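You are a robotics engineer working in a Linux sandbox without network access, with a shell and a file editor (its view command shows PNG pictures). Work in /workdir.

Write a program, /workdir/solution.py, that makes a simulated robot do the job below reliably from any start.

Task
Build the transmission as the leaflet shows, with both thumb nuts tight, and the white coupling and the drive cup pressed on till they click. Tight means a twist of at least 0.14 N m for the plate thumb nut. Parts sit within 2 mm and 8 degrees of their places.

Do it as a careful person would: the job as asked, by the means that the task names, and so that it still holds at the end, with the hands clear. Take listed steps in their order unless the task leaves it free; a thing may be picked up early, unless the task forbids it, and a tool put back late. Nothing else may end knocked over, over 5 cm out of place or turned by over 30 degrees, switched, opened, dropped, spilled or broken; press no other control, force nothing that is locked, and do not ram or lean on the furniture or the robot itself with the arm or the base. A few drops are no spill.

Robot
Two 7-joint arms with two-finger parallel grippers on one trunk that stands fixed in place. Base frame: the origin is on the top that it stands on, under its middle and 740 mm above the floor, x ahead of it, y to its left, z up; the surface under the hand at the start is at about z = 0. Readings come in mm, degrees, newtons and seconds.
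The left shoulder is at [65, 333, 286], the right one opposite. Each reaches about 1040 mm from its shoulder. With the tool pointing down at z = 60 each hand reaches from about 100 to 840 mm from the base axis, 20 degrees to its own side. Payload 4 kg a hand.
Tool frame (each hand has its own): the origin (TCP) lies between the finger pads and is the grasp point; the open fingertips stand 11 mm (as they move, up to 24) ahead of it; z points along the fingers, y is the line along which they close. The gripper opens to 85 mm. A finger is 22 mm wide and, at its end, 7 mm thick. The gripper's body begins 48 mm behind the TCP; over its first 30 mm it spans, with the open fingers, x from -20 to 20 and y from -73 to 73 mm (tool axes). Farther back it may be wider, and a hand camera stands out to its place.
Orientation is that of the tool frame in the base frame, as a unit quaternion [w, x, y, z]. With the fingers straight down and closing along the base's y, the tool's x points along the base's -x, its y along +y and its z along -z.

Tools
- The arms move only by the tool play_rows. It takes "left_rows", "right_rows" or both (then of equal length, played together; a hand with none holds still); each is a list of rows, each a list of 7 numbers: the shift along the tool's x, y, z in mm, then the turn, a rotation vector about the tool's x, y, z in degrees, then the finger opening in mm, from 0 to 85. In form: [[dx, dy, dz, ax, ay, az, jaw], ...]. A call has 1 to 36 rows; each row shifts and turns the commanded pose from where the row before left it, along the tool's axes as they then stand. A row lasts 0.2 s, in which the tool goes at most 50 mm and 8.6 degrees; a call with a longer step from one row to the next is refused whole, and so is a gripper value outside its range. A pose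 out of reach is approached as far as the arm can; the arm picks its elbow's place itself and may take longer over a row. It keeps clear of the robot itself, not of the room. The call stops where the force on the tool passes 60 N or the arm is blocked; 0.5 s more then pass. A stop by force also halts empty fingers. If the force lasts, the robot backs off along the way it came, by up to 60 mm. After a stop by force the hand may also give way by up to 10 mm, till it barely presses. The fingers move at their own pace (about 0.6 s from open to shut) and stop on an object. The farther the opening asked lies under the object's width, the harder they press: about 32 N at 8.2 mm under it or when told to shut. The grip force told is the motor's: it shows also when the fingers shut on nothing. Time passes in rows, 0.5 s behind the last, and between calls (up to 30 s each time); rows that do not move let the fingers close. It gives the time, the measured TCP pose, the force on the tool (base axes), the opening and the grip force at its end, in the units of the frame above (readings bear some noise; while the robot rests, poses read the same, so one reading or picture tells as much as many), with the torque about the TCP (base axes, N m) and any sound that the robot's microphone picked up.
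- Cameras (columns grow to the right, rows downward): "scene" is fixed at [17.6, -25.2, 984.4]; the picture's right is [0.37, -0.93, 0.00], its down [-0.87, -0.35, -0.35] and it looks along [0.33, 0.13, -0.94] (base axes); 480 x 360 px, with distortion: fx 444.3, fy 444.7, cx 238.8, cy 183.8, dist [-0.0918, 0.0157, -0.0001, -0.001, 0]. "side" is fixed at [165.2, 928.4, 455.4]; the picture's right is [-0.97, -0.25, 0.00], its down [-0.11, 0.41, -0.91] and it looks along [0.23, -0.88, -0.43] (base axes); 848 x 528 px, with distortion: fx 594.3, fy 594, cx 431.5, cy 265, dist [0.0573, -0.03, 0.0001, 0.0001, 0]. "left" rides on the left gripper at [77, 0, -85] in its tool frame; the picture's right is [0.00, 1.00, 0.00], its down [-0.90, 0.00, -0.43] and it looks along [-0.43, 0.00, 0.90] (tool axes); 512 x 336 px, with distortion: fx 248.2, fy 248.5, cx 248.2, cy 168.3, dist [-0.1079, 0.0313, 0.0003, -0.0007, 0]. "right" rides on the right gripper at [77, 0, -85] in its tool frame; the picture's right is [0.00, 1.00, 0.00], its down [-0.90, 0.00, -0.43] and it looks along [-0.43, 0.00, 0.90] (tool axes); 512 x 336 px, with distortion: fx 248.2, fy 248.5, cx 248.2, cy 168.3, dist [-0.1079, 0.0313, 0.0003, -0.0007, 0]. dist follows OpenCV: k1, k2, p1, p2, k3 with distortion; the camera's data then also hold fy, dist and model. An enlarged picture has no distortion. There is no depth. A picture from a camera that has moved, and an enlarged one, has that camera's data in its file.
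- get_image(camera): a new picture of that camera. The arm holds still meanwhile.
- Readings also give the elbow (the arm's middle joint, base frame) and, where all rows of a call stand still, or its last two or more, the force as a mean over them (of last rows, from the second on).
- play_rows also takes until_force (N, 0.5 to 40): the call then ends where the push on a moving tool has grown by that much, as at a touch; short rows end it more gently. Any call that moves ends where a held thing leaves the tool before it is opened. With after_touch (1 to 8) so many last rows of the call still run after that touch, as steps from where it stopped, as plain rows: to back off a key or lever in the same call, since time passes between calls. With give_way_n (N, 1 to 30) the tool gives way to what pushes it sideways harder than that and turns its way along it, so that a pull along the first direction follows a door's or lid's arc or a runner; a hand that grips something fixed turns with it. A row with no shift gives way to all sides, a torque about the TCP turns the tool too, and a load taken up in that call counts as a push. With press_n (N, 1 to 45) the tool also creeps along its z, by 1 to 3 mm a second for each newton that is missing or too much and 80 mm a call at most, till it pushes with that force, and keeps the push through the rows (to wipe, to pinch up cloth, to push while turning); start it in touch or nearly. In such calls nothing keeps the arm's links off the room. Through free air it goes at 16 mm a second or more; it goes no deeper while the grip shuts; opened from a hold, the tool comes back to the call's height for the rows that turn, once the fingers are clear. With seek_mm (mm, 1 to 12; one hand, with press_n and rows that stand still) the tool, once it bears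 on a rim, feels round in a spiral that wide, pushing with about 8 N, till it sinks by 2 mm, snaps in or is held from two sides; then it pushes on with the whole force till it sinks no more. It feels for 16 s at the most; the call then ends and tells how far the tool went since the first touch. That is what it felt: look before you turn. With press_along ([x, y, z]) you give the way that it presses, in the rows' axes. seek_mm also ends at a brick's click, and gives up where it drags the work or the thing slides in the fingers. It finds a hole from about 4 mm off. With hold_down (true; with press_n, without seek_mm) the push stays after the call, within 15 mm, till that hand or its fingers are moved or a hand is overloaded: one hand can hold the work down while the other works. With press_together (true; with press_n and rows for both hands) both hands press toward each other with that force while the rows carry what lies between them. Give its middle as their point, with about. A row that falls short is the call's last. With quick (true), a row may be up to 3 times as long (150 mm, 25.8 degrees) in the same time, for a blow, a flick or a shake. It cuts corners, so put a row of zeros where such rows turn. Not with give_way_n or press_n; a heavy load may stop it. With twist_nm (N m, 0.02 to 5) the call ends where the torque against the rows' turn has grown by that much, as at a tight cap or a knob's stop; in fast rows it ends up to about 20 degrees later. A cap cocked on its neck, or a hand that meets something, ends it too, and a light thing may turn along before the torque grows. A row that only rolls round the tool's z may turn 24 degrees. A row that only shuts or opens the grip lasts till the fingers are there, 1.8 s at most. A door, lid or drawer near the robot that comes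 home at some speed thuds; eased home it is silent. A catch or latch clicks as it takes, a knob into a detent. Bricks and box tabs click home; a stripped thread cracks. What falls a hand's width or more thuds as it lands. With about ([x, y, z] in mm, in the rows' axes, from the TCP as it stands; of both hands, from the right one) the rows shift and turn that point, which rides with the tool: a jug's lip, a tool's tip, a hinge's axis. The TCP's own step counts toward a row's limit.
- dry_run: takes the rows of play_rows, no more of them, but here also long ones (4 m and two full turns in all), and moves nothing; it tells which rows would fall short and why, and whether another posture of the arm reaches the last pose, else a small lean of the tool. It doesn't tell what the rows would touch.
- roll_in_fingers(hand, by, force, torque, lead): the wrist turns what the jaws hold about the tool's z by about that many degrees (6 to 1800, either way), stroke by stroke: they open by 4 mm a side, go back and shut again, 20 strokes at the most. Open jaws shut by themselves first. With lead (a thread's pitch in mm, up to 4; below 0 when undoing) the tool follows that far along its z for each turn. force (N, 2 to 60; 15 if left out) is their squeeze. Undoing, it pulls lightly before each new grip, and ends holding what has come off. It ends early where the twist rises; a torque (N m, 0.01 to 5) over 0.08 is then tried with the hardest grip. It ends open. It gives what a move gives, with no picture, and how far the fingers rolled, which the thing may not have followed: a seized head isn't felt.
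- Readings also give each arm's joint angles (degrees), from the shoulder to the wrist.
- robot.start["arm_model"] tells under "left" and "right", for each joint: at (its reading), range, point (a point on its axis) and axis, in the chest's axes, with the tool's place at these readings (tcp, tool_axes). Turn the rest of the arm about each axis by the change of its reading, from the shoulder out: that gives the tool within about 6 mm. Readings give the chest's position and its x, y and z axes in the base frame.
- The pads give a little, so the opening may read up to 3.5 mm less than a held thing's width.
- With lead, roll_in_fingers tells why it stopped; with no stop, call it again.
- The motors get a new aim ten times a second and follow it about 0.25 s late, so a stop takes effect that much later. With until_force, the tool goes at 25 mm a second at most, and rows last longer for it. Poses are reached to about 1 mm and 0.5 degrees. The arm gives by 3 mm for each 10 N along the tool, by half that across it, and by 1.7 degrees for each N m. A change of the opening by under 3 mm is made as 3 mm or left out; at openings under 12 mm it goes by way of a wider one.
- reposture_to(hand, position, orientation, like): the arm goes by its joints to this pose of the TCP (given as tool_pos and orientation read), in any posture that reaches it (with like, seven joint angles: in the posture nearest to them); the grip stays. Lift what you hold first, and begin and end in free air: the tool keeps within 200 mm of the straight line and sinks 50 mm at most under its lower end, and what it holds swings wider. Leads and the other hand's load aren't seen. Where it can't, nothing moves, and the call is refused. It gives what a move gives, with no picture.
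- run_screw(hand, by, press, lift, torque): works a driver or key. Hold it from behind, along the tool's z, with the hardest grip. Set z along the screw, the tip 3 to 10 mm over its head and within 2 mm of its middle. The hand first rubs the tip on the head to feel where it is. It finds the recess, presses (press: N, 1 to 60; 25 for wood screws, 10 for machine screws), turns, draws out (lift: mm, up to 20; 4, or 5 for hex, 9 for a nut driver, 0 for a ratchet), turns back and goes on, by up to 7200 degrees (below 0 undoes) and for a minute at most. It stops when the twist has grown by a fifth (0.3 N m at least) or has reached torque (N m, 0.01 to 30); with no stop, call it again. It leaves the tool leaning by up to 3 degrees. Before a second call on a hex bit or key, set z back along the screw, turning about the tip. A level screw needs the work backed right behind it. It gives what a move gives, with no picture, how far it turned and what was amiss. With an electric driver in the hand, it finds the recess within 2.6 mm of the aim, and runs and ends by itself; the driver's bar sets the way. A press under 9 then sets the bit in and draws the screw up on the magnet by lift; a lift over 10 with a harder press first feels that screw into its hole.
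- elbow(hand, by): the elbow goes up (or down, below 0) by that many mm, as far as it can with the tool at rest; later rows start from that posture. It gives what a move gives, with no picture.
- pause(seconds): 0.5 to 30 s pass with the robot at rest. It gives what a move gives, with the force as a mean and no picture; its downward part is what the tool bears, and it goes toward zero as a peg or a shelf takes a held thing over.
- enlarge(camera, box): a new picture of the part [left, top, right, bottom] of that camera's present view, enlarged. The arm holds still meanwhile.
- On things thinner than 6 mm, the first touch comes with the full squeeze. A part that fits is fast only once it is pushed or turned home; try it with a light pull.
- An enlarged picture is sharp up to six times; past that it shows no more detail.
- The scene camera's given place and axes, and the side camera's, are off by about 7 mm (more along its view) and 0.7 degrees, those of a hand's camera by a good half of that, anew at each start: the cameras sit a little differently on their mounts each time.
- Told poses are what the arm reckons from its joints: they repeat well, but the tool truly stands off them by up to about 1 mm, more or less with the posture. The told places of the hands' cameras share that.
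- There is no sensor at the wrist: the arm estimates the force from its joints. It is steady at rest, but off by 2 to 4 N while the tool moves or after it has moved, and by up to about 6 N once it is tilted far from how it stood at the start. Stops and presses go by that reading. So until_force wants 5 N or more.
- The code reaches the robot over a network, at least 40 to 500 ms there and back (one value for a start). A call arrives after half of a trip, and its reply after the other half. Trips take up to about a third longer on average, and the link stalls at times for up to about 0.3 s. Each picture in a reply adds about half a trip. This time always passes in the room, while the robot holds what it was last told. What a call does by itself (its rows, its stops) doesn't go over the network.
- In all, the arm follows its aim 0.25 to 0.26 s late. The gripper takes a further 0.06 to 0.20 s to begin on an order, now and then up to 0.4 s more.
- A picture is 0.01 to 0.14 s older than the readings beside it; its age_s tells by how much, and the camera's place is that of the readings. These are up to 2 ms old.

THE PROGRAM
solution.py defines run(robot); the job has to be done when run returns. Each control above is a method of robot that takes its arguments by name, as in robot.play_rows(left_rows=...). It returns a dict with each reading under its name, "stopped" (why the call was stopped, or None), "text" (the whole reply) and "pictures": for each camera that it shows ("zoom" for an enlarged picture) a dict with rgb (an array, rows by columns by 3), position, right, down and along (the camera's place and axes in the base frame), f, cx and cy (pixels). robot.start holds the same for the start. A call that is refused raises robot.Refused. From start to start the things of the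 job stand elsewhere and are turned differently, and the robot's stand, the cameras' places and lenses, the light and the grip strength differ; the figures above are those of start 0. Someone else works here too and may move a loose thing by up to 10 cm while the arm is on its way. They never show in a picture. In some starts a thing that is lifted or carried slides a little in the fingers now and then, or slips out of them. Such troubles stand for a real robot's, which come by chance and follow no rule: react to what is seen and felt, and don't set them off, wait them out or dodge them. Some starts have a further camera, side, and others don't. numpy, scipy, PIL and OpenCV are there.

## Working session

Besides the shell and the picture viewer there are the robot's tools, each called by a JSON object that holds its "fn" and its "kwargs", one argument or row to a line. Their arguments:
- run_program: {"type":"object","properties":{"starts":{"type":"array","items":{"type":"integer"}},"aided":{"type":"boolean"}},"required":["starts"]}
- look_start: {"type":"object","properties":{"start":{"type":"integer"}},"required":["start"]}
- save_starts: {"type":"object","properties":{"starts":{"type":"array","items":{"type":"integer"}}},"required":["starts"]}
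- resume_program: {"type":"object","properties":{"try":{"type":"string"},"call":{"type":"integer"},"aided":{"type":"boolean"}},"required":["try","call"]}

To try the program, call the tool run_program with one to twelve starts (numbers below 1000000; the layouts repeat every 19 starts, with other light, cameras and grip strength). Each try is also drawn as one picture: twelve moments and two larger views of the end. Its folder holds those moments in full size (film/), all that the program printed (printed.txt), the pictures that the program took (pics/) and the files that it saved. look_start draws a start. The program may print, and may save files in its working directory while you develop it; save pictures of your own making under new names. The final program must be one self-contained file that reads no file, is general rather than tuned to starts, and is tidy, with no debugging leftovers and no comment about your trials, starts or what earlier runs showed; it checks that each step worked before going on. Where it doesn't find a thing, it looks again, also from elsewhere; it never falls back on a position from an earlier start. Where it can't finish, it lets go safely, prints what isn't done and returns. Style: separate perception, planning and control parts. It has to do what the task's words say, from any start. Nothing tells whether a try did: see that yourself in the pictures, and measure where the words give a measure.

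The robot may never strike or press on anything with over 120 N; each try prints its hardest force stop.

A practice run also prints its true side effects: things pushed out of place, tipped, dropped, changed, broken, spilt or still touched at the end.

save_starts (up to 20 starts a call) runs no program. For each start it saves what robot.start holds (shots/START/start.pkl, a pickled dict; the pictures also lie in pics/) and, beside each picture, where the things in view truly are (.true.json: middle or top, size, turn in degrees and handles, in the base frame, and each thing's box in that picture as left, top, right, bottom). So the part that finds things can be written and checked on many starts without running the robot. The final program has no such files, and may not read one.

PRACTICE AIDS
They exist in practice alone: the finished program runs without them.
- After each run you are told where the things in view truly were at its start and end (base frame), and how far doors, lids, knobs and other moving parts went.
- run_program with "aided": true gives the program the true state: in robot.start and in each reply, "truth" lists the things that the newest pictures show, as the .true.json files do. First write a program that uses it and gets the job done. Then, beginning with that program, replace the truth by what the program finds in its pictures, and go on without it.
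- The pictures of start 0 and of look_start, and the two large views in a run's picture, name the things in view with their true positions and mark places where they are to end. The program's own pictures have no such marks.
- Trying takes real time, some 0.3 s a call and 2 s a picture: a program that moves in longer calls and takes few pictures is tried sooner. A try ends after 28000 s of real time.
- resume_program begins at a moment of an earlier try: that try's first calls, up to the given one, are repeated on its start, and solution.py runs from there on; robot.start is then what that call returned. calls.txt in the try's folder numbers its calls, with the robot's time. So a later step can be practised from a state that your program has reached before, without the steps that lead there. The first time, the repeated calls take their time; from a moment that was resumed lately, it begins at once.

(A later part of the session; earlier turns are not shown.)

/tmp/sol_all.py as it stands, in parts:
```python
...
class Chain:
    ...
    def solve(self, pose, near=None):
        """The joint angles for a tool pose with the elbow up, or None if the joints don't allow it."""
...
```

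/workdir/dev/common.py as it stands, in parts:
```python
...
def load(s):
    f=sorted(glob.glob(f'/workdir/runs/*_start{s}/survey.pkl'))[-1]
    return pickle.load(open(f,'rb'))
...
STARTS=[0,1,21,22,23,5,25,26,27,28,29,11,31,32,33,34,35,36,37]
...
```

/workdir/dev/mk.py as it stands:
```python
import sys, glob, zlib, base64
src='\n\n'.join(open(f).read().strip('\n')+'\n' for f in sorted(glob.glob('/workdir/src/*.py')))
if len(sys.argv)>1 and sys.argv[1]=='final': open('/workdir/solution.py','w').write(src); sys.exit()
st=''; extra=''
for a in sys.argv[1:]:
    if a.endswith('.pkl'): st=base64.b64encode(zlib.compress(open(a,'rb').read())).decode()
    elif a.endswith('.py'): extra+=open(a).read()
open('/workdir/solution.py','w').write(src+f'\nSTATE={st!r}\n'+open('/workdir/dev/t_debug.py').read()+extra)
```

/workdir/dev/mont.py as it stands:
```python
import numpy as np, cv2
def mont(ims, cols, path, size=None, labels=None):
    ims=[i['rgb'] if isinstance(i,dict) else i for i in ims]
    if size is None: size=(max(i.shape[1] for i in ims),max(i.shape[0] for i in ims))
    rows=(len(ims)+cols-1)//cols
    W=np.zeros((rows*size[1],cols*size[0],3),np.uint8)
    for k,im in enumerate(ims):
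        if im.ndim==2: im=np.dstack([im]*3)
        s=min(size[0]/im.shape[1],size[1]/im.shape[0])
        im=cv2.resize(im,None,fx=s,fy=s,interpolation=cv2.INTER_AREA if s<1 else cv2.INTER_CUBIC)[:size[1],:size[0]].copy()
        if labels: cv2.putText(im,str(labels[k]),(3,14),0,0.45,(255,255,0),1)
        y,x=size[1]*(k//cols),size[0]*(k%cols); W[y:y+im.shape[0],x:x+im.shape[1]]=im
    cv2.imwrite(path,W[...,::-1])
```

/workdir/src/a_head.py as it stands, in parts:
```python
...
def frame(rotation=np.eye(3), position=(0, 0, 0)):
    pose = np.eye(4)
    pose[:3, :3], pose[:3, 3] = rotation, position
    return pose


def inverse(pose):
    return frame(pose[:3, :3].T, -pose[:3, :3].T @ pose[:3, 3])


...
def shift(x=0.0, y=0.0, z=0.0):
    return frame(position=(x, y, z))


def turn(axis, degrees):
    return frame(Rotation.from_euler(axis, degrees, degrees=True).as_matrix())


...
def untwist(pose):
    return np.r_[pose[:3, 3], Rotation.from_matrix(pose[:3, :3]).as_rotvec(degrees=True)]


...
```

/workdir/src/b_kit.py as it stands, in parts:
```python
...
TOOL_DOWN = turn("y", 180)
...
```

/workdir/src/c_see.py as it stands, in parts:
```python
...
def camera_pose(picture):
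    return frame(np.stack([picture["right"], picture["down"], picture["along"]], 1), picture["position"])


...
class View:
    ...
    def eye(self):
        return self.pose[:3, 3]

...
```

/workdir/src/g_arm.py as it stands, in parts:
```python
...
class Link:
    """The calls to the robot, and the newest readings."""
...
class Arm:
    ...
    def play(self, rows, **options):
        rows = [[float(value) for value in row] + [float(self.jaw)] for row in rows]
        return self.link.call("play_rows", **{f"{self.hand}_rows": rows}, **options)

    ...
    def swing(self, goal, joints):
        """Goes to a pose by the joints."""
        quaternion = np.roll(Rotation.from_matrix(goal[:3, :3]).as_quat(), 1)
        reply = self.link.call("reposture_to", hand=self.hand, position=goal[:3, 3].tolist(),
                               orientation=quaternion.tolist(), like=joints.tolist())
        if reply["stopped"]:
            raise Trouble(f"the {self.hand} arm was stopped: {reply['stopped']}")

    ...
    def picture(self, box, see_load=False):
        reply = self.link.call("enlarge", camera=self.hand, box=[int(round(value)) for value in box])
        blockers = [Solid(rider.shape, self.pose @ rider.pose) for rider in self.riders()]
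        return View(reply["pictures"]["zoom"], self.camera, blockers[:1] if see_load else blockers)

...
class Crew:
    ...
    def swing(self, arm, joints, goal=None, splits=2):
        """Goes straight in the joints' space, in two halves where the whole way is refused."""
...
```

```bash
cd /workdir/runs/012_start0; ls | head -80 | tr '\n' ' '; cut -c1-330 printed.txt | head -80; sed -n '30,200p' log.txt | cut -c1-260 | head -50
```

```text
calls.txt d001_cal.jpg d002_cal.jpg d003_again.jpg d003_again.pkl d004_hand.jpg d004_hand.pkl d005_base.jpg d005_base.pkl d006_hand.jpg d006_hand.pkl d007_hand.jpg d007_hand.pkl d008_seat.jpg d009_slot.jpg d009_slot.pkl d010_again.jpg d010_again.pkl d011_hand.jpg d011_hand.pkl d012_base.jpg d012_base.pkl d013_hand.jpg d013_hand.pkl d014_hand.jpg d014_hand.pkl d015_seat.jpg d016_slot.jpg d016_slot.pkl d017_again.jpg d017_again.pkl d018_hand.jpg d018_hand.pkl d019_base.jpg d019_base.pkl d020_hand.jpg d020_hand.pkl d021_hand.jpg d021_hand.pkl d022_seat.jpg d023_slot.jpg d023_slot.pkl d024_again.jpg d024_again.pkl d025_hand.jpg d025_hand.pkl d026_base.jpg d026_base.pkl d027_hand.jpg d027_hand.pkl d028_hand.jpg d028_hand.pkl d029_seat.jpg d030_slot.jpg d030_slot.pkl d031_again.jpg d031_again.pkl film film.png log.txt pics printed.txt solution.py state0072.pkl state0114.pkl state0153.pkl state0192.pkl state0237.pkl survey.pk [59 t86]   cal d001 6 [337.22  82.03   0.  ] lean 0.0 hd -87.3 [ 0.48  0.32  6.5   0.13 -0.11  0.1 ]
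[72 t126]   cal d002 6 [335.4   81.29  -0.  ] lean 0.0 hd -87.6 [ 1.17 -2.96 -5.87 -0.07  0.2   0.68]
[72 t126]   scene -522.0 674.0 654.0 [('upper plate', [399.0, -151.0, 19.0], 0, 0.89), ('drive cup', [319.0, -186.0, 17.0], 0, 0.64), ('bearing', [244.0, 318.0, 18.0], 0, 0.59), ('bearing', [244.0, 374.0, 18.0], 0, 0.58), ('bearing', [244.0, 262.0, 18.0], 0, 0.57), ('bearing', [296.0, 374.0, 17.0], 0, 0.56), ('bearing', [296.0, 
[72 t126] PLAN lower motor bearing 3.2s right from [244.22 317.88  17.58] lean 0 tilt 0 w 22 open 38 cost 2.3 
[78 t172]   again bearing d003 0.1s [245.53 318.76  14.97] lean 0.0 hd -0.0 moved [1.31 0.88 0.88] s0.85 truth[sealed bearing d[ 1.53 -0.24  0.47] tilt0]
[93 t186]   hand d004 0.1s foot [ 0.77  1.23 27.61] change [0.19 1.23 0.5 ] [ 0.05 -0.43 -0.  ] s0.90
[97 t191]   base d005 0.1s [337.16  82.12   0.07] lean 0.0 hd -87.3 moved [1.76 0.82 0.07]
[98 t191]   hand d006 0.1s foot [ 0.86  1.69 27.91] change [0.09 0.46 0.3 ] [0.02 0.22 0.  ] s0.87
[98 t191]   seat  [335.36 121.08  20.06] lean 0.0 hd -87.3 vs base [0. 0. 0.]
[102 t194]   hand d007 0.1s foot [ 0.82  1.54 27.51] change [-0.03 -0.15 -0.4 ] [ 0.02 -0.21 -0.  ] s0.87
[102 t194]   seat d008 [335.43 120.98  19.9 ] lean 0.0 hd -87.4 vs base [ 0.07 -0.1  -0.17]
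[114 t207]   slot d009 0.1s off [ 0.26 -0.15 -0.81] lean 1.7 s0.93 truth[sealed bearing d[ 1.32 -0.14 -1.25] tilt0]
[114 t207] PLAN lower idler bearing 1.0s right from [243.91 261.99  17.6 ] lean 0 tilt 0 w 22 open 38 cost 0.8 
[119 t212]   again bearing d010 0.1s [245.69 262.52  13.94] lean 0.0 hd 0.0 moved [ 1.78  0.53 -0.15] s0.84 truth[sealed bearing d[ 1.69 -0.48 -0.56] tilt0]
[132 t225]   hand d011 0.1s foot [-0.76  1.08 26.96] change [ 0.11  1.08 -0.35] [ 0.06 -0.51  0.  ] s0.89
[136 t230]   base d012 0.2s [337.17  82.05  -0.26] lean 0.1 hd -87.4 moved [ 0.02 -0.06 -0.32]
[137 t230]   hand d013 0.1s foot [-1.08  0.91 26.77] change [-0.32 -0.17 -0.18] [0.03 0.37 0.  ] s0.86
[137 t230]   seat  [336.63  93.06  19.73] lean 0.1 hd -87.4 vs base [0. 0. 0.]
[141 t233]   hand d014 0.1s foot [-0.68  1.34 26.59] change [ 0.4   0.43 -0.18] [ 0.05 -0.21  0.  ] s0.87
[141 t233]   seat d015 [336.68  93.05  19.74] lean 0.1 hd -87.4 vs base [ 0.06 -0.01  0.01]
[153 t245]   slot d016 0.1s off [0.14 0.57 0.52] lean 0.5 s0.93 truth[sealed bearing d[ 1.21 -0.02 -0.25] tilt0]
[153 t245] PLAN lower axle bearing 1.1s right from [296.39 317.72  17.39] lean 0 tilt 0 w 22 open 38 cost 0.8 
[158 t252]   again bearing d017 0.1s [297.69 318.79  14.56] lean 0.0 hd -0.0 moved [1.3  1.06 0.67] s0.88 truth[sealed bearing d[ 1.69 -0.21  0.06] tilt0]
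[170 t264]   hand d018 0.1s foot [-0.66  1.5  27.76] change [-0.36  1.5   0.61] [-0.1  -0.43 -0.  ] s0.83
[174 t270]   base d019 0.2s [337.26  81.87  -0.2 ] lean 0.2 hd -87.4 moved [ 0.08 -0.18  0.05]
[175 t270]   hand d020 0.1s foot [-0.36  1.75 27.49] change [ 0.3   0.25 -0.27] [-0.1   0.04 -0.  ] s0.79
[175 t270]   seat  [338.53  52.94  19.86] lean 0.5 hd -87.4 vs base [0. 0. 0.]
[179 t273]   hand d021 0.1s foot [-0.58  1.12 27.36] change [-0.22 -0.63 -0.13] [-0.16 -0.11 -0.  ] s0.82
[179 t273]   seat d022 [338.57  52.92  19.82] lean 0.5 hd -87.4 vs base [ 0.04 -0.02 -0.03]
[192 t286]   slot d023 0.1s off [0.34 0.32 0.16] lean 1.7 s0.93 truth[sealed bearing d[ 1.88 -0.34 -0.49] tilt0]
[192 t286] PLAN small gear 6.2s left from [530.2  350.71  27.97] lean 0 tilt -5 w 7.5 open 23.5 cost 5.0 
[198 t303]   again small gear d024 0.1s [529.82 350.51   0.7 ] lean 0.1 hd -0.0 moved [-0.38 -0.17  0.72] s0.49 truth[small gear d[-0.18 -1.46  0.7 ] tilt0]
[213 t318]   hand d025 0.1s foot [ 4.4   0.33 64.41] change [0.77 0.33 0.01] [-0.14 -0.04  0.02] s0.46
[218 t325]   base d026 0.1s [335.4   81.04  -0.57] lean 1.5 hd -87.7 moved [-1.86 -0.83 -0.37]
[219 t325]   hand d027 0.1s foot [ 4.44  0.97 64.57] change [0.04 0.64 0.16] [-0.06 -0.29  0.01] s0.44
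[219 t325]   seat  [333.87 120.49  18.99] lean 19.3 hd -87.7 vs base [0.09 0.47 0.61]
[223 t328]   hand d028 0.1s foot [ 4.49  0.47 63.87] change [ 0.04 -0.5  -0.7 ] [-0.03  0.26  0.  ] s0.39
[223 t328]   seat d029 [333.9  120.5   19.02] lean 19.3 hd -87.7 vs base [0.11 0.48 0.63]
[237 t343]   slot d030 0.1s off [-0.43 -0.04 11.89] lean 53.4 s0.18 truth[small gear d[-0.22 -0.69  0.95] tilt0]
[237 t343] PLAN idler gear 3.5s left from [177.45 468.14  23.99] lean 0 tilt -22 w 7.5 open 23.5 cost 5.1 
[242 t355]   again idler gear d031 0.4s [177.79 467.63  -0.38] lean 0.1 hd 0.0 moved [ 0.32 -0.47 -0.37] s0.42 truth[idler gear d[-0.22 -1.33 -0.38] tilt0]
Traceback (most recent call last):
  File "solution.py", line 1870, in run
    else: _run(robot)
          ~~~~^^^^^^^
  File "solution.py", line 1750, in run
    job.build()
    ~~~~~~~~~^^
  File "solution.py", line 1743, in build
    self.step(slot)
    ~~~~~~~~~^^^^^^
  File "solution.py", line 1856, in step
    return _step(self, slot)
  File "solution.py", line 1737, in step
    handling.take()
    ~~~~~~~~~~~~~^^
  File "solution.py", line 1645, in take
    self.check_load()
    ~~~~~~~~~~~~~~~^^
  File "solution.py", line 1651, in check_load
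    raise Trouble(f"the {self.kind.name} slipped out of the fingers")
<run_path>.Trouble: the idler gear slipped out of the fingers
74 t165.4 play_rows right [0. 0. 0. 0. 0. 0.] 38.0 {} -> [ 521.4 -328.8  711.8] F[ 2.8  0.2 -2.1] M[ 0.06 -0.12 -0.02] w38.4 {"right joints allow a turn about the tool's z of": [190.0, -190.0]}
75 t169.6 reposture_to right   {} -> [243.5 243.  126.1] F[-0.8  0.5 -0.6] M[-0.06 -0.08 -0.01] w38.4 {}
77 t171.8 reposture_to right   {} -> [244.  317.5 125.7] F[-0.2 -0.3 -1.1] M[-0.01 -0.05 -0.15] w38.4 {}
79 t173.0 play_rows right [ 1.6   1.16 -1.76  0.17  0.02 -0.11] 38.0 {} -> [246.5 318.8 128.2] F[-0.3  0.5 -1.2] M[-0.05  0.05 -0.08] w38.4 {"right joints allow a turn about the tool's z of": [190.0, -190.0]}
80 t174.4 play_rows right [-0.43 -1.11 77.4   0.24 -0.07 -0.11] 38.0 {} -> [244.5 319.4  50.3] F[0.2 0.4 0.2] M[-0.06  0.09 -0.04] w38.4 {"right joints allow a turn about the tool's z of": [190.0, -190.0]}
81 t175.3 play_rows right [-0.38  1.16 -0.49 -0.13  0.23  0.46] 38.0 {} -> [245.2 318.1  51.7] F[-0.4  0.2 -0.5] M[-0.06  0.03 -0.11] w38.4 {"right joints allow a turn about the tool's z of": [190.0, -190.0]}
82 t176.2 play_rows right [ 0.7   0.16  0.91 -0.51 -0.21 -0.11] 38.0 {} -> [245.6 318.5  50. ] F[ 0.2  0.5 -0.6] M[-0.19  0.03 -0.02] w38.4 {"right joints allow a turn about the tool's z of": [190.0, -190.0]}
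84 t177.5 play_rows right [ 0.2  -0.19 -0.12  0.26 -0.07 -0.11] 38.0 {} -> [245.3 319.6  50.4] F[-0.4 -0.5 -0.3] M[ 0.06 -0.01 -0.08] w38.4 {"right joints allow a turn about the tool's z of": [190.0, -190.0]}
85 t178.4 play_rows right [-0.78  0.39  0.28  0.26 -0.07 -0.11] 38.0 {} -> [245.9 318.4  50.1] F[0.  0.  0.1] M[-0.02  0.1  -0.05] w38.4 {"right joints allow a turn about the tool's z of": [190.0, -190.0]}
86 t179.3 play_rows right [ 0.22 -0.5  -0.02 -0.11  0.22 -0.11] 38.0 {} -> [245.8 318.5  50.1] F[0.  0.  0.1] M[ 0.    0.1  -0.05] w38.4 {"right joints allow a turn about the tool's z of": [190.0, -190.0]}
87 t180.1 play_rows right [ 0.15 -0.38 -0.02 -0.11  0.22 -0.11] 38.0 {} -> [244.3 319.2  50.4] F[-0.2  1.2 -1.4] M[-0.2   0.   -0.01] w38.4 {"right joints allow a turn about the tool's z of": [190.0, -190.0]}
88 t181.4 play_rows right [-0.08  0.01  9.53  0.    0.    0.  ] 38.0 {'until_force': 6.0} -> [244.8 319.2  40. ] F[-1.   0.1 -0.7] M[-0.15 -0.1  -0.02] w38.4 {"right joints allow a turn about the tool's z of": [190.0, -190.0]}
89 t182.2 play_rows right [-0.26  0.76 -0.87 -0.03 -0.44  0.3 ] 38.0 {} -> [245.6 318.2  41.1] F[-1.  -0.8 -1.6] M[ 0.04 -0.1   0.01] w38.4 {"right joints allow a turn about the tool's z of": [190.0, -190.0]}
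90 t183.8 play_rows right [0. 0. 0. 0. 0. 0.] 13.0 {} -> [245.7 318.2  41.4] F[-0.2 -0.5 -0.8] M[ 0.06  0.04 -0.05] w21.3 {"right joints allow a turn about the tool's z of": [190.0, -190.0]}
91 t185.2 play_rows right [ -0.04  -0.06 -12.     0.     0.     0.  ] 13.0 {} -> [245.8 318.3  54.1] F[ 0.2 -0.5 -1.3] M[ 0.08  0.16 -0.03] w21.3 {"right joints allow a turn about the tool's z of": [190.0, -190.0]}
92 t186.5 play_rows right [ -0.26  -0.39 -73.92   0.     0.     0.  ] 13.0 {} -> [245.3 317.7 127.8] F[ 0.  -0.1 -1. ] M[-0.03  0.13  0.  ] w21.3 {"right joints allow a turn about the tool's z of": [190.0, -190.0]}
94 t189.7 reposture_to right   {} -> [239.3 175.4 127. ] F[ 0.2  2.  -1.1] M[-0.28  0.12  0.02] w21.3 {}
96 t191.4 play_rows right [-39.72  86.79   0.31  -0.04  -0.16   0.26] 13.0 {} -> [293.2  97.4 126.7] F[-0.5  1.4 -0.4] M[-0.17 -0.06  0.02] w21.3 {"right joints allow a turn about the tool's z of": [220.0, -230.0]}
99 t193.2 play_rows right [40.81 22.89  1.08 -0.24  0.09 -0.15] 13.0 {} -> [334.2 121.3 124.8] F[-0.6  0.7 -0.8] M[-0.14 -0.12 -0.08] w21.3 {"right joints allow a turn about the tool's z of": [220.0, -220.0]}
100 t194.4 play_rows right [-0.45 -0.7  56.82  0.13 -0.1  -0.25] 13.0 {} -> [333.5 121.   68.1] F[-0.7  0.1 -1.4] M[-0.06  0.02 -0.08] w21.3 {"right joints allow a turn about the tool's z of": [220.0, -220.0]}
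103 t195.8 play_rows right [ 0.08  0.07 10.69  0.25  0.32  0.26] 13.0 {} -> [333.5 121.2  57.6] F[-0.3  0.7 -0.7] M[-0.1   0.1  -0.04] w21.3 {"right joints allow a turn about the tool's z of": [220.0, -220.0]}
104 t196.7 play_rows right [-0.14  0.23  4.19 -0.19 -0.06 -0.25] 13.0 {} -> [334.1 120.6  53.7] F[-0.4  0.9  0.5] M[-0.15 -0.1   0.  ] w21.3 {"right joints allow a turn about the tool's z of": [220.0, -220.0]}
105 t197.5 play_rows right [ 0.1  -0.6   0.29  0.1   0.11  0.26] 13.0 {} -> [333.6 120.7  53.2] F[ 0.1 -0.4 -0.1] M[ 0.09 -0.03 -0.01] w21.3 {"right joints allow a turn about the tool's z of": [220.0, -220.0]}
106 t198.4 play_rows right [ 0.26 -0.12 -0.2  -0.29 -0.12 -0.25] 13.0 {} -> [333.4 121.7  53.1] F[ 0.2 -1.  -0.8] M[ 0.16  0.02 -0.03] w21.3 {"right joints allow a turn about the tool's z of": [220.0, -220.0]}
107 t199.2 play_rows right [-0.51  0.56 -0.3   0.15  0.27  0.26] 13.0 {} -> [333.6 120.7  54.3] F[-0.2  0.9 -0.3] M[-0.2  -0.09  0.02] w21.3 {"right joints allow a turn about the tool's z of": [220.0, -220.0]}
108 t201.0 play_rows right [-0.07 -0.04  9.9   0.    0.    0.  ] 13.0 {'until_force': 6.0} -> [333.9 120.6  48.4] F[ 0.1 -0.6  0.5] M[ 0.    0.04 -0.02] w21.3 {'stopped': "stopped in row 5 (right hand): the force on the tool changed by as much as was asked; th
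109 t202.1 play_rows right [0. 0. 0. 0. 0. 0.] 30.0 {} -> [333.9 120.6  48.3] F[ 0.  -0.6  0.3] M[ 0.02  0.   -0.02] w30.4 {"right joints allow a turn about the tool's z of": [220.0, -220.0]}
110 t203.6 play_rows right [  0.4    0.23 -77.5    0.     0.     0.  ] 30.0 {} -> [333.9 120.4 126.6] F[ 0.5  0.5 -0.7] M[-0.2   0.04 -0.15] w30.4 {"right joints allow a turn about the tool's z of": [220.0, -220.0]}
111 t205.1 play_rows right [-65.12  37.48  -0.27   0.13  -0.45   0.  ] 30.0 {} -> [333.8  44.9 126.1] F[-0.3  0.7  0.1] M[-0.15 -0.08 -0.01] w30.4 {"right joints allow a turn about the tool's z of": [240.0, -220.0]}
113 t206.6 play_rows right [ 65.22 -37.76  -0.39  -0.1   -0.06  -0.1 ] 30.0 {} -> [333.2 120.9 125.3] F[-0.8 -0.7 -0.3] M[ 0.11 -0.1  -0.01] w30.4 {"right joints allow a turn about the tool's z of": [220.0, -220.0]}
115 t209.1 play_rows right [0. 0. 0. 0. 0. 0.] 38.0 {} -> [333.7 120.5 125.8] F[-0.1 -0.2  0.3] M[ 0.02 -0.09 -0.02] w38.4 {"right joints allow a turn about the tool's z of": [220.0, -220.0]}
116 t210.7 play_rows right [  23.44 -108.93   -0.73   -0.07    0.1   -15.  ] 38.0 {} -> [243.5 186.9 126.1] F[-0.5 -0.6 -0.5] M[ 0.08 -0.09 -0.13] w38.4 {"right joints allow a turn about the tool's z of": [210.0, -210.0]}
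118 t212.4 play_rows right [ 72.64 -18.99  -0.79   0.37   0.29   0.05] 38.0 {} -> [244.2 262.2 126.4] F[-0.7  0.  -0.5] M[-0.06 -0.1  -0.04] w38.4 {"right joints allow a turn about the tool's z of": [200.0, -200.0]}
120 t213.6 play_rows right [ 0.71  1.36 -0.03 -0.01 -0.19 -0.11] 38.0 {} -> [245.5 262.3 127. ] F[-0.3  0.5 -0.8] M[-0.14 -0.03 -0.14] w38.4 {"right joints allow a turn about the tool's z of": [200.0, -200.0]}
121 t215.0 play_rows right [ 0.15  0.15 77.24 -0.01 -0.19 -0.11] 38.0 {} -> [245.5 262.3  50.5] F[0.  0.7 0.8] M[0.   0.14 0.01] w38.4 {"right joints allow a turn about the tool's z of": [200.0, -200.0]}
123 t216.2 play_rows right [ 0.26  0.11  1.   -0.01 -0.23 -0.11] 38.0 {} -> [245.7 263.   49.3] F[-1.2 -0.8 -0.4] M[ 0.07 -0.16 -0.02] w38.4 {"right joints allow a turn about the tool's z of": [200.0, -200.0]}
124 t217.0 play_rows right [-0.47  0.1  -0.2  -0.52  0.25  0.37] 38.0 {} -> [246.1 262.3  48.6] F[-0.3 -0.4 -0.9] M[ 0.08  0.   -0.04] w38.4 {"right joints allow a turn about the tool's z of": [200.0, -200.0]}
125 t217.9 play_rows right [ 0.1  -0.46 -0.91  0.33  0.47 -0.11] 38.0 {} -> [245.  262.5  50.2] F[ 0.6 -1.2 -0.2] M[ 0.11  0.12 -0.14] w38.4 {"right joints allow a turn about the tool's z of": [210.0, -200.0]}
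126 t218.7 play_rows right [ 0.2   0.65  0.7   0.01 -0.06 -0.11] 38.0 {} -> [246.4 262.9  49.4] F[ 0.4 -0.2 -0.4] M[-0.03  0.16 -0.12] w38.4 {"right joints allow a turn about the tool's z of": [210.0, -200.0]}
127 t219.9 play_rows right [0.   0.   9.13 0.   0.   0.  ] 38.0 {'until_force': 6.0} -> [245.3 262.4  40.1] F[ 0.3 -0.7 -0.4] M[ 0.03  0.08 -0.08] w38.4 {"right joints allow a turn about the tool's z of": [210.0, -200.0]}
128 t220.8 play_rows right [ 0.22  0.33 -0.17  0.03  0.1  -0.11] 38.0 {} -> [246.6 263.1  40.8] F[-0.5  0.1 -0.9] M[-0.19 -0.06  0.08] w38.4 {"right joints allow a turn about the tool's z of": [210.0, -200.0]}
129 t222.5 play_rows right [0. 0. 0. 0. 0. 0.] 13.0 {} -> [246.5 263.   41. ] F[-0.4 -0.5 -0.7] M[-0.03 -0.04  0.12] w21.3 {"right joints allow a turn about the tool's z of": [210.0, -200.0]}
130 t224.0 play_rows right [  0.08  -0.06 -12.     0.     0.     0.  ] 13.0 {} -> [246.3 262.9  52.2] F[-0.9  0.1 -1.9] M[-0.01 -0.07 -0.1 ] w21.3 {"right joints allow a turn about the tool's z of": [210.0, -200.0]}
131 t225.2 play_rows right [  0.48  -0.38 -73.9    0.     0.     0.  ] 13.0 {} -> [245.9 262.6 126.1] F[ 0.   0.4 -2. ] M[-0.11  0.07 -0.18] w21.3 {"right joints allow a turn about the tool's z of": [200.0, -200.0]}
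133 t228.1 reposture_to right   {} -> [374.3  28.2 126.9] F[-0.1  1.  -1.7] M[-0.23  0.03 -0.09] w21.3 {}
135 t229.8 play_rows right [  14.79 -104.02    0.28    0.09   -0.13   -0.1 ] 13.0 {} -> [291.9  92.8 125.7] F[ 0.1 -1.  -0.9] M[ 0.16  0.03 -0.04] w21.3 {"right joints allow a turn about the tool's z of": [230.0, -230.0]}
138 t231.8 play_rows right [23.44 37.55  1.9  -0.18  0.49 -0.1 ] 13.0 {} -> [335.9  94.5 125.1] F[ 0.1  0.7 -0.6] M[-0.17  0.07 -0.11] w21.3 {"right joints allow a turn about the tool's z of": [230.0, -220.0]}
139 t233.1 play_rows right [-0.66  0.12 58.58 -0.05  0.04 -0.  ] 13.0 {} -> [335.7  94.3  65.5] F[-0.1  0.  -0.8] M[ 0.05  0.1  -0.01] w21.3 {"right joints allow a turn about the tool's z of": [230.0, -220.0]}
142 t234.5 play_rows right [-0.34 -0.03  9.17 -0.05  0.41 -0.  ] 13.0 {} -> [335.9  93.8  55.8] F[-0.7 -0.1 -0.9] M[-0.05 -0.14 -0.01] w21.3 {"right joints allow a turn about the tool's z of": [230.0, -220.0]}
143 t235.4 play_rows right [ 0.01 -0.43  3.47 -0.08 -0.   -0.  ] 13.0 {} -> [334.8  94.2  53.2] F[-1.  -0.8  0. ] M[ 0.07 -0.14  0.03] w21.3 {"right joints allow a turn about the tool's z of": [230.0, -220.0]}
```

```bash
cd /workdir/dev; cat > q1.py <<'EOF'
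from common import *
o=load(0)
for h in ('left','right'):
    L=[d for d in o['survey'][::4] if d['hand']==h]+o['cal'][h]
    M=[inverse(d['tool'])@camera_pose(d) for d in L]
    for m,d in zip(M,L): print(h,untwist(inverse(M[0])@m), m[:3,3], np.array2string(np.array(d['right']),precision=6), np.array2string(np.array(d['position']),precision=4))
print({k:(v if k not in('pictures','arm_model','truth','text') else '') for k,v in o['start'].items()})
print({k:v for k,v in o['start']['pictures']['left'].items() if k!='rgb'})
EOF
python3 q1.py; cat /workdir/runs/012_start0/pics/$(ls /workdir/runs/012_start0/pics | grep json | tail -1); ls /workdir/runs/012_start0/pics | tail -5
```

```text
left [ 0.  0.  0. -0.  0. -0.] [ 76.21   0.46 -84.84] [ 0.0033 -1.      0.0011] [214.3 398.4 419.8]
left [ 0.2  -0.22 -0.29  0.   -0.02 -0.07] [ 76.53   0.67 -85.  ] [ 0.0045 -1.      0.0006] [179.4 128.3 419.6]
left [ 0.48  0.02 -0.04 -0.04  0.01 -0.09] [ 76.21   0.95 -84.88] [-0.0028 -1.     -0.002 ] [430.4 127.5 419. ]
left [ 0.66 -0.4  -0.42 -0.03 -0.08 -0.06] [ 76.75   1.13 -85.05] [-0.0027 -1.      0.0049] [429.8 388.5 419.8]
left [-0.03 -0.16 -0.32  0.05 -0.02 -0.02] [ 76.49   0.44 -85.06] [ 0.0036 -1.     -0.0017] [412.7  80.8 284.3]
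left [ 0.73 -0.11 -0.41  0.02 -0.02  0.06] [ 76.48   1.19 -85.16] [ 0.0044 -1.     -0.001 ] [453.3 109.7 219.1]
left [ 0.47 -0.55 -0.28 -0.09  0.   -0.02] [ 76.83   0.94 -84.86] [ 0.0038 -1.     -0.0013] [372.8  53.4 219.5]
left [-0.47 -1.41 -0.74 -0.05 -0.08 -0.13] [ 77.8   0.  -84.9] [-1.     -0.0009 -0.0014] [335.8   4.1 219.7]
left [-0.82  0.24  0.26 -0.11 -0.05 -0.  ] [ 75.88  -0.36 -84.71] [ 1.     -0.0037  0.0042] [335.5 157.8 220.2]
left [-1.51 -0.73 -0.43 -0.14 -0.02  0.02] [ 77.05  -1.04 -84.91] [ 0.1703  0.9854 -0.0014] [259.8  94.  219.5]
right [ 0.  0.  0.  0.  0. -0.] [ 77.66   0.43 -83.99] [-0.0023 -1.     -0.0012] [ 217.  -400.9  420. ]
right [-0.3   0.12 -0.03  0.02  0.09  0.07] [ 77.55   0.13 -84.06] [-0.0032 -1.      0.0005] [ 182.7 -130.4  419.6]
right [-0.3   0.42  0.05  0.14  0.13  0.05] [ 77.26   0.13 -84.12] [ 0.0018 -1.     -0.0023] [ 431.6 -130.6  419.5]
right [-0.57 -0.19  0.01  0.04  0.13  0.05] [ 77.82  -0.14 -83.9 ] [-0.0006 -1.      0.0015] [ 432.3 -390.9  419.9]
right [ 0.38 -0.05 -0.7  -0.   -0.01  0.04] [ 78.     0.81 -84.6 ] [-0.0013 -1.      0.001 ] [413.5  81.3 284.2]
right [ 0.11  0.14 -0.39  0.02  0.05  0.08] [ 77.7    0.54 -84.4 ] [-0.0014 -1.      0.0003] [454.  109.6 219.2]
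right [-0.15 -0.43 -0.05 -0.07  0.15  0.11] [ 78.07   0.28 -83.84] [-0.0011 -1.      0.    ] [373.5  53.2 218.9]
right [0.61 1.09 0.26 0.01 0.14 0.15] [ 76.56   1.04 -84.21] [1.     0.0002 0.0051] [336.8 158.6 218.9]
right [-1.55  0.68  0.09  0.03  0.02  0.09] [ 77.    -1.12 -84.2 ] [-1.     -0.0029 -0.0029] [337.4   4.6 219. ]
right [-0.77  1.71  0.38 -0.03 -0.04  0.05] [ 75.94  -0.34 -84.38] [-0.1717  0.9852  0.0024] [261.1  68.2 219.3]
{'stopped': None, 'text': '', 't': 0.0, 'left_tool_pos': [411.2, 355.6, 273.2], 'left_orientation': [0.001, 0.0, 1.0, 0.0], 'left_ft_force': [0.0, 0.0, 0.0], 'left_ft_torque': [0.0, 0.0, 0.0], 'left_grip_width': 85.1, 'left_grasp_force': 0.1, 'left_joint angles': [57.7, 20.2, 82.4, 105.7, -21.0, 72.7, -149.2], 'left_elbow': [150.0, 207.8, 678.0], 'right_tool_pos': [375.5, -24.6, 342.4], 'right_orientation': [0.0, 0.0, 1.0, 0.0], 'right_ft_force': [0.0, 0.0, 0.0], 'right_ft_torque': [0.0, 0.0, 0.0], 'right_grip_width': 85.1, 'right_grasp_force': 0.0, 'right_joint angles': [42.8, 17.6, -1.5, 78.8, 0.4, 83.6, 135.7], 'right_elbow': [157.1, -248.1, 686.9], 'chest position': [0.0, -0.1, 285.7], 'chest axes': [[1.0, 0.0, 0.0], [0.0, 1.0, 0.0], [0.0, 0.0, 1.0]], 'truth': '', 'pictures': '', 'arm_model': ''}
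{'position': array([333.8, 354.6, 358.1]), 'right': array([ 0.,  1., -0.]), 'down': array([ 0.9 , -0.  ,  0.43]), 'along': array([ 0.43, -0.  , -0.9 ]), 'f': 248.2, 'cx': 248.2, 'cy': 168.3, 'fy': 248.5, 'dist': array([-0.11,  0.03,  0.  , -0.  ,  0.  ]), 'model': 'radial', 'age_s': 0.017}
{"position": [253.1, 542.9, 128.0], "right": [0.7071, -0.7071, 0.0054], "down": [-0.4824, -0.4769, 0.7348], "along": [-0.517, -0.5222, -0.6782], "f": 610.5, "cx": 257.5, "cy": 172.3, "age_s": 0.016}270_zoom.png
272_zoom.json
272_zoom.png
276_zoom.json
276_zoom.png
```

```bash
cd /workdir/runs/012_start0; python3 - <<'EOF'
import cv2,numpy as np
def row(fs):
    ims=[cv2.imread(f) for f in fs]; im=np.hstack(ims); out=np.zeros((336,1536,3),np.uint8); out[:,:min(1536,im.shape[1])]=im[:,:1536]; return out
cv2.imwrite('/tmp/a.png',np.vstack([row(['d003_again.jpg','d004_hand.jpg']),row(['d005_base.jpg','d008_seat.jpg']),row(['d009_slot.jpg','d025_hand.jpg']),row(['d026_base.jpg','d029_seat.jpg'])]))
EOF
```

```text
(no output)
```

View /tmp/a.png

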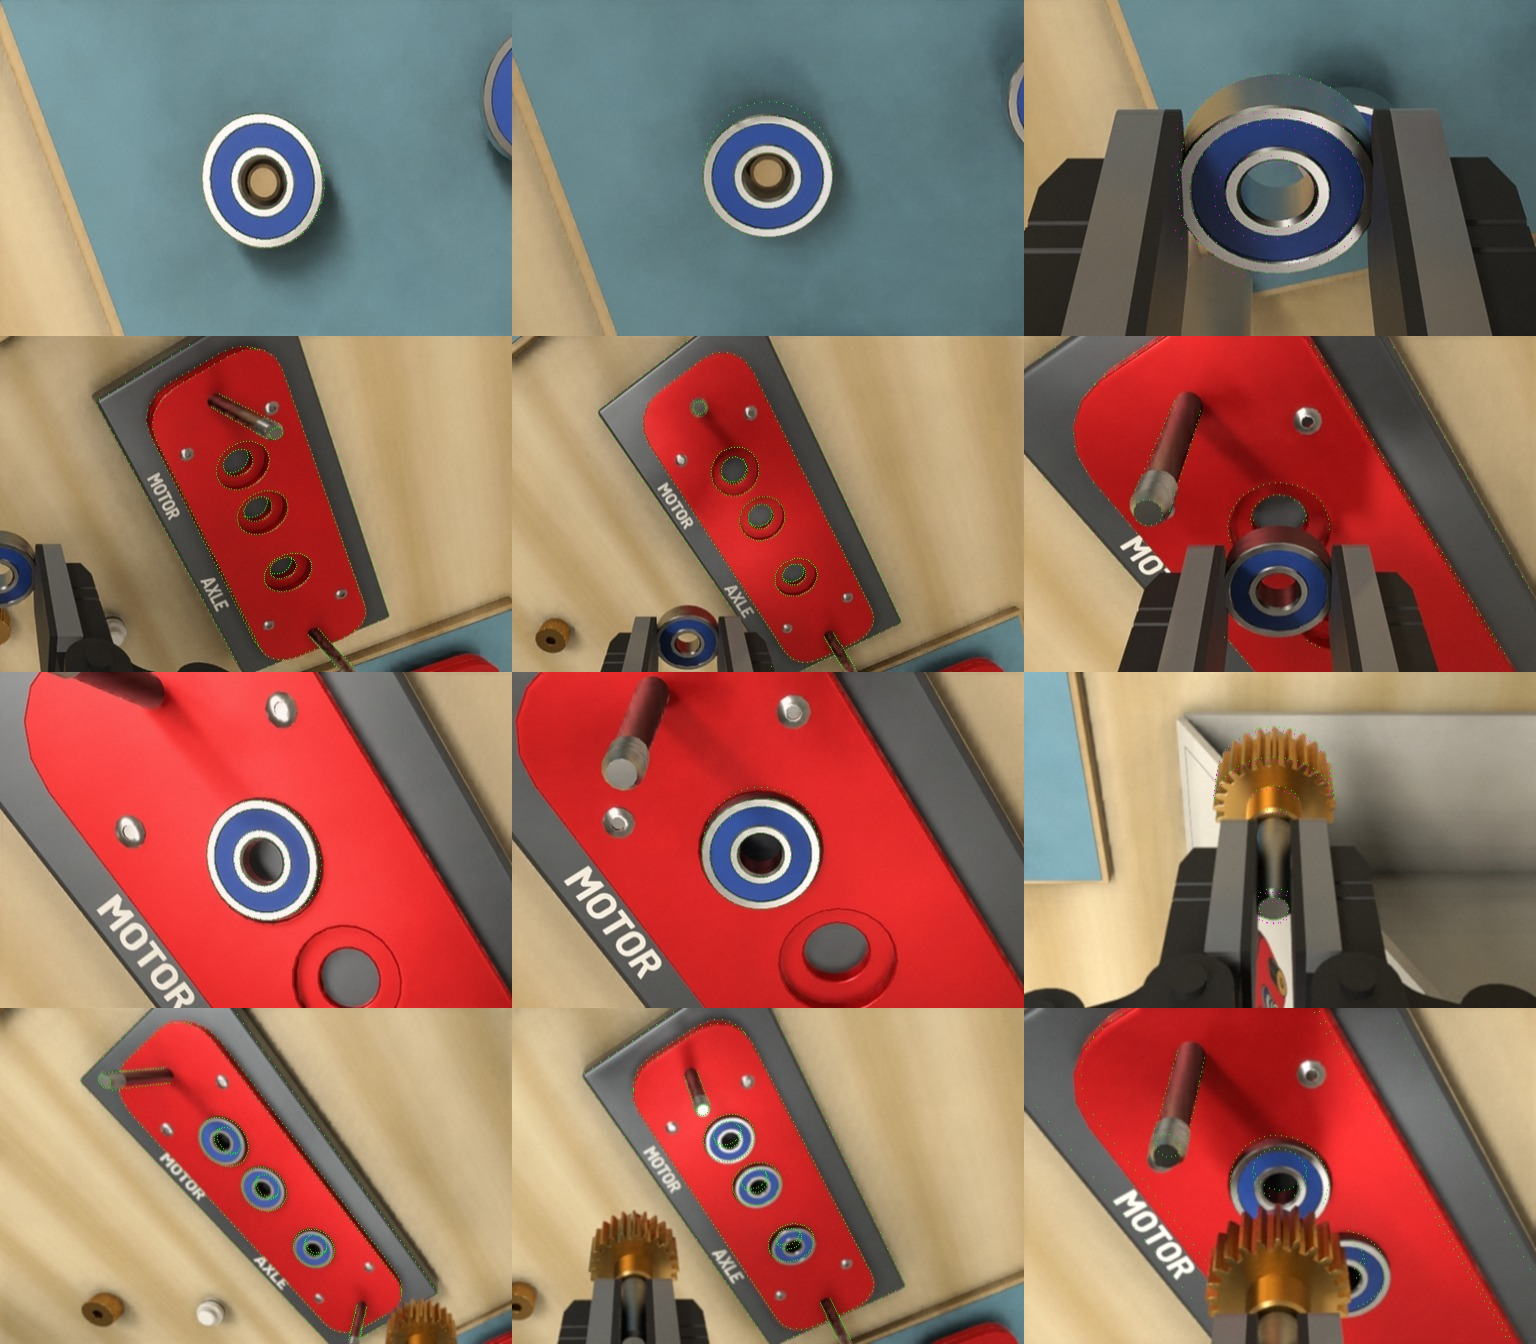

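```bash
cd /workdir/dev; cat > q1.py <<'EOF'
from common import *
for s in STARTS[:10]:
  o=load(s)
  for h in ('left','right'):
    L=[d for d in o['survey'][::4] if d['hand']==h]+o['cal'][h]
    A=np.vstack([np.hstack([d['tool'][:3,:3],np.eye(3)[:,:2]]) for d in L]); y=np.concatenate([d['position']-d['tool'][:3,3] for d in L])
    x=np.linalg.lstsq(A,y,rcond=None)[0]; r=(A@x-y).reshape(-1,3)
    R=np.array([Rotation.from_matrix(d['tool'][:3,:3].T@camera_pose(d)[:3,:3]).as_euler('zyx',degrees=True) for d in L])
    print(s,h,x,r.std(0),R.mean(0),R.std(0))
EOF
python3 q1.py
cat > x_jit.py <<'EOF'

def run(robot):
    link=Link(robot); a=Arm(link,'right'); l=Arm(link,'left')
    mount=shift(77,0,-85)@frame(a.camera.mount[:3,:3])
    def cam(): return a.picture((200,140,285,196)).told@inverse(mount)
    for pos,yaw in (((330,-60,180),190),((250,-330,180),120)):
        aim=shift(*pos)@turn('z',yaw)@TOOL_DOWN
        a.swing(aim,a.chain.solve(aim))
        def step(d,**o):
            nonlocal aim
            d=np.array(d,float); n=max(1,int(np.ceil(np.linalg.norm(d)/o.pop('st',20))))
            a.play([np.r_[aim[:3,:3].T@d/n,0,0,0]]*n,**o); aim=shift(*d)@aim
            c=cam(); print(d,o,'cam err',(c-aim)[:3,3],untwist(inverse(aim)@c)[3:],'read-cam',(a.pose-c)[:3,3])
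        for d in ((0,0,0),(0,0,0),(0,0,-30),(0,0,0),(0,0,-10),(0,0,-4),(0,0,-2),(0,0,-2),(.3,0,0),(.3,0,0),(.3,0,0),(-.3,0,0),(-.3,0,0),(-.3,0,0),(0,.3,0),(0,.3,0),(0,.3,0),(0,-.3,0),(0,-.3,0),(0,-.3,0),(0,0,-4),(0.5,0,-4),(0,.5,-4),(0,-1,-4),(-1,0,-4),(0,0,10),(0,0,-10),(20,0,0),(0,0,-10),(0,20,0),(0,0,-10),(0,-20,0),(0,0,-10)): step(d)
        step((0,0,-6),st=2,until_force=6); step((0,0,-6),st=2,until_force=6)
EOF
cd /workdir; sed -i 's|    return frame(pose\[:3, :3\].T, -pose\[:3, :3\].T @ pose\[:3, 3\])|    return np.linalg.inv(pose)|' src/a_head.py; python3 dev/mk.py dev/x_jit.py
```

```text
0 left [ 76.81  -0.12 -84.91  -0.29  -0.94] [0.19 0.24 0.15] [ 90.01 -25.44  -0.  ] [0.05 0.06 0.03]
0 right [ 76.77   0.04 -84.26   0.98  -0.26] [0.22 0.24 0.19] [ 89.94 -25.45  -0.05] [0.04 0.05 0.08]
1 left [ 76.94   0.09 -84.89   0.18  -0.86] [0.08 0.17 0.14] [ 90.03 -25.46  -0.03] [0.04 0.07 0.05]
1 right [ 76.8   -0.13 -84.26   0.98   0.19] [0.11 0.16 0.24] [ 90.   -25.44  -0.07] [0.05 0.05 0.06]
21 left [ 77.36  -0.02 -84.61  -0.76   0.59] [0.17 0.16 0.12] [ 90.07 -25.48   0.02] [0.04 0.03 0.05]
21 right [ 76.75  -0.09 -84.32  -0.58  -1.12] [0.12 0.13 0.19] [ 90.03 -25.49  -0.02] [0.03 0.05 0.04]
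22 left [ 76.83   0.05 -84.81  -0.92  -0.26] [0.14 0.17 0.21] [ 90.03 -25.52   0.02] [0.04 0.06 0.06]
22 right [ 76.77   0.06 -84.49   0.28  -0.99] [0.1  0.17 0.26] [ 90.07 -25.51   0.1 ] [0.11 0.08 0.15]
23 left [ 76.77   0.03 -84.98   0.44   0.81] [0.16 0.16 0.33] [ 90.03 -25.46   0.04] [0.06 0.06 0.07]
23 right [ 76.71  -0.02 -84.26  -0.91   0.54] [0.29 0.19 0.14] [ 90.04 -25.5    0.05] [0.04 0.06 0.05]
5 left [ 76.75   0.04 -84.9   -0.09  -0.81] [0.16 0.18 0.19] [ 90.12 -25.46   0.05] [0.06 0.05 0.05]
5 right [ 76.87   0.15 -84.32   0.87  -0.06] [0.31 0.25 0.24] [ 90.1  -25.47   0.06] [0.03 0.06 0.07]
25 left [ 76.82  -0.13 -84.99  -0.16  -1.15] [0.18 0.1  0.24] [ 90.07 -25.45   0.01] [0.04 0.07 0.04]
25 right [ 76.89   0.06 -84.22   1.23  -0.2 ] [0.1  0.16 0.16] [ 90.07 -25.47   0.01] [0.05 0.05 0.06]
26 left [ 76.94   0.03 -84.85  -0.56   1.08] [0.16 0.22 0.17] [ 90.05 -25.48   0.03] [0.06 0.05 0.04]
26 right [ 76.88  -0.03 -84.18  -1.26  -0.59] [0.24 0.14 0.21] [ 90.03 -25.49   0.04] [0.04 0.06 0.05]
27 left [ 76.75   0.18 -84.76  -0.86   0.3 ] [0.22 0.18 0.2 ] [ 90.04 -25.44   0.07] [0.06 0.05 0.07]
27 right [ 76.84   0.09 -84.36  -0.06  -1.  ] [0.14 0.18 0.18] [ 90.05 -25.49   0.08] [0.07 0.09 0.1 ]
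28 left [ 76.77   0.14 -84.83   0.78  -0.86] [0.13 0.26 0.2 ] [ 90.11 -25.49   0.14] [0.05 0.06 0.13]
28 right [ 76.8    0.02 -84.41   0.76   0.86] [0.12 0.12 0.17] [ 90.09 -25.46   0.09] [0.05 0.06 0.06]
```

{"fn": "run_program", "kwargs": {
  "starts": [0],
  "aided": true
}}

```text
start 0: the program ran to its end; ended at 93 s after 142 calls; force stops 0; side effects: none; picture: runs/013_start0/film.png
truly, at the start (base frame, mm): transmission base middle [336.0, 82.0, 35.0], turned -87.0 degrees; sealed bearing middle [296.0, 375.0, 18.0], turned -90.0 degrees; sealed bearing middle [296.0, 319.0, 18.0], turned -90.0 degrees; sealed bearing middle [296.0, 263.0, 18.0], turned -90.0 degrees; sealed bearing middle [244.0, 375.0, 18.0], turned -90.0 degrees; sealed bearing middle [244.0, 319.0, 18.0], turned -90.0 degrees; sealed bearing middle [244.0, 263.0, 18.0], turned -90.0 degrees; small gear middle [530.0, 352.0, 28.0], turned -75.0 degrees; idler gear middle [178.0, 469.0, 24.0], turned 87.0 degrees; large gear middle [376.0, 227.0, 35.0], turned -164.0 degrees; pillar sleeve middle [205.0, 227.0, 23.0], turned 164.0 degrees; pillar sleeve middle [105.0, 228.0, 16.0], turned 18.0 degrees; upper plate middle [398.0, -151.0, 19.0], turned -90.0 degrees; plate thumb nut middle [205.0, -18.0, 7.0], turned 27.0 degrees; plate thumb nut middle [184.0, 85.0, 7.0], turned -22.0 degrees; motor coupling middle [242.0, 47.0, 8.0], turned 118.0 degrees
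truly, at the end (base frame, mm): transmission base middle [336.0, 82.0, 35.0], turned -87.0 degrees; sealed bearing middle [296.0, 375.0, 18.0], turned -90.0 degrees; sealed bearing middle [296.0, 319.0, 18.0], turned -90.0 degrees; sealed bearing middle [296.0, 263.0, 18.0], turned -90.0 degrees; sealed bearing middle [244.0, 375.0, 18.0], turned -90.0 degrees; sealed bearing middle [244.0, 319.0, 18.0], turned -90.0 degrees; sealed bearing middle [244.0, 263.0, 18.0], turned -90.0 degrees; small gear middle [530.0, 352.0, 28.0], turned -75.0 degrees; idler gear middle [178.0, 469.0, 24.0], turned 87.0 degrees; large gear middle [376.0, 227.0, 35.0], turned -164.0 degrees; pillar sleeve middle [205.0, 227.0, 23.0], turned 164.0 degrees; pillar sleeve middle [105.0, 228.0, 16.0], turned 18.0 degrees; upper plate middle [398.0, -151.0, 19.0], turned -90.0 degrees; plate thumb nut middle [205.0, -18.0, 7.0], turned 27.0 degrees; plate thumb nut middle [184.0, 85.0, 7.0], turned -22.0 degrees; motor coupling middle [242.0, 47.0, 8.0], turned 118.0 degrees
} cam err [ 0.88 -0.15 -0.85] [-0.07  0.34 -0.06] read-cam [-0.98  0.05  0.85]
[0.3 0.  0. ] {} cam err [ 0.58 -0.15 -0.85] [-0.07  0.34 -0.06] read-cam [-0.98  0.05  0.85]
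[-0.3  0.   0. ] {} cam err [ 0.88 -0.15 -0.85] [-0.07  0.34 -0.06] read-cam [-0.98  0.05  0.85]
[-0.3  0.   0. ] {} cam err [ 1.18 -0.15 -0.85] [-0.07  0.34 -0.06] read-cam [-0.98  0.05  0.85]
[-0.3  0.   0. ] {} cam err [ 1.48 -0.15 -0.85] [-0.07  0.34 -0.06] read-cam [-0.98  0.05  0.85]
[0.  0.3 0. ] {} cam err [ 1.48 -0.45 -0.85] [-0.07  0.34 -0.06] read-cam [-0.98  0.05  0.85]
[0.  0.3 0. ] {} cam err [ 1.15  0.04 -0.95] [-0.08  0.34 -0.08] read-cam [-1.15  0.46  0.95]
[0.  0.3 0. ] {} cam err [ 1.25 -0.25 -0.95] [-0.09  0.33 -0.07] read-cam [-1.15  0.45  0.95]
[ 0.  -0.3  0. ] {} cam err [ 1.25  0.05 -0.95] [-0.08  0.33 -0.07] read-cam [-1.15  0.45  0.95]
[ 0.  -0.3  0. ] {} cam err [ 1.25  0.35 -0.95] [-0.08  0.33 -0.07] read-cam [-1.15  0.45  0.95]
[ 0.  -0.3  0. ] {} cam err [ 0.9  -0.24 -0.85] [-0.06  0.34 -0.06] read-cam [-0.8   0.34  0.75]
[ 0.  0. -4.] {} cam err [ 0.65 -0.15 -1.39] [-0.14  0.29 -0.07] read-cam [-1.05  0.25  1.09]
[ 0.5  0.  -4. ] {} cam err [ 1.11 -0.56 -0.63] [-0.08  0.32 -0.1 ] read-cam [-0.81  0.46  0.73]
[ 0.   0.5 -4. ] {} cam err [ 1.59 -0.27 -0.83] [-0.1   0.32 -0.1 ] read-cam [-1.19  0.27  1.03]
[ 0. -1. -4.] {} cam err [ 1.66 -0.71 -0.68] [-0.02  0.28 -0.02] read-cam [-0.66  0.11  1.08]
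[-1.  0. -4.] {} cam err [ 3.8  -3.91  6.52] [-0.12  1.64 -0.24] read-cam [-1.2   0.51  0.58]
[ 0.  0. 10.] {} cam err [ 3.9  -3.93  5.8 ] [-0.11  1.74 -0.23] read-cam [-1.4   0.23  0.9 ]
[  0.   0. -10.] {} cam err [ 3.69 -3.9   5.76] [-0.11  1.47 -0.15] read-cam [-1.09  0.2   1.24]
[20.  0.  0.] {} cam err [ 4.94 -6.35  7.56] [-0.1   2.16 -0.04] read-cam [-0.84  0.15  1.04]
[  0.   0. -10.] {} cam err [ 4.58 -4.8   6.99] [-0.05  1.82 -0.11] read-cam [-0.88 -0.    1.01]
[ 0. 20.  0.] {} cam err [ 3.22 -4.44  5.64] [-0.13  1.56 -0.16] read-cam [-0.92  0.84  0.76]
[  0.   0. -10.] {} cam err [ 3.55 -4.47  5.71] [-0.14  1.5  -0.16] read-cam [-1.15  0.57  0.39]
[  0. -20.   0.] {} cam err [ 3.36 -4.53  5.57] [-0.07  1.46 -0.11] read-cam [-0.86  0.53  1.03]
[  0.   0. -10.] {} cam err [ 3.71 -4.98  6.  ] [-0.12  1.51 -0.15] read-cam [-1.01  0.68  1.4 ]
[ 0.  0. -6.] {'until_force': 6} cam err [ 6.2  -6.31 11.12] [-0.03  2.5  -0.75] read-cam [-1.    0.61  0.68]
[ 0.  0. -6.] {'until_force': 6} cam err [ 6.75 -7.06 16.52] [-0.15  3.13 -1.37] read-cam [-0.85  0.46  0.78]
```

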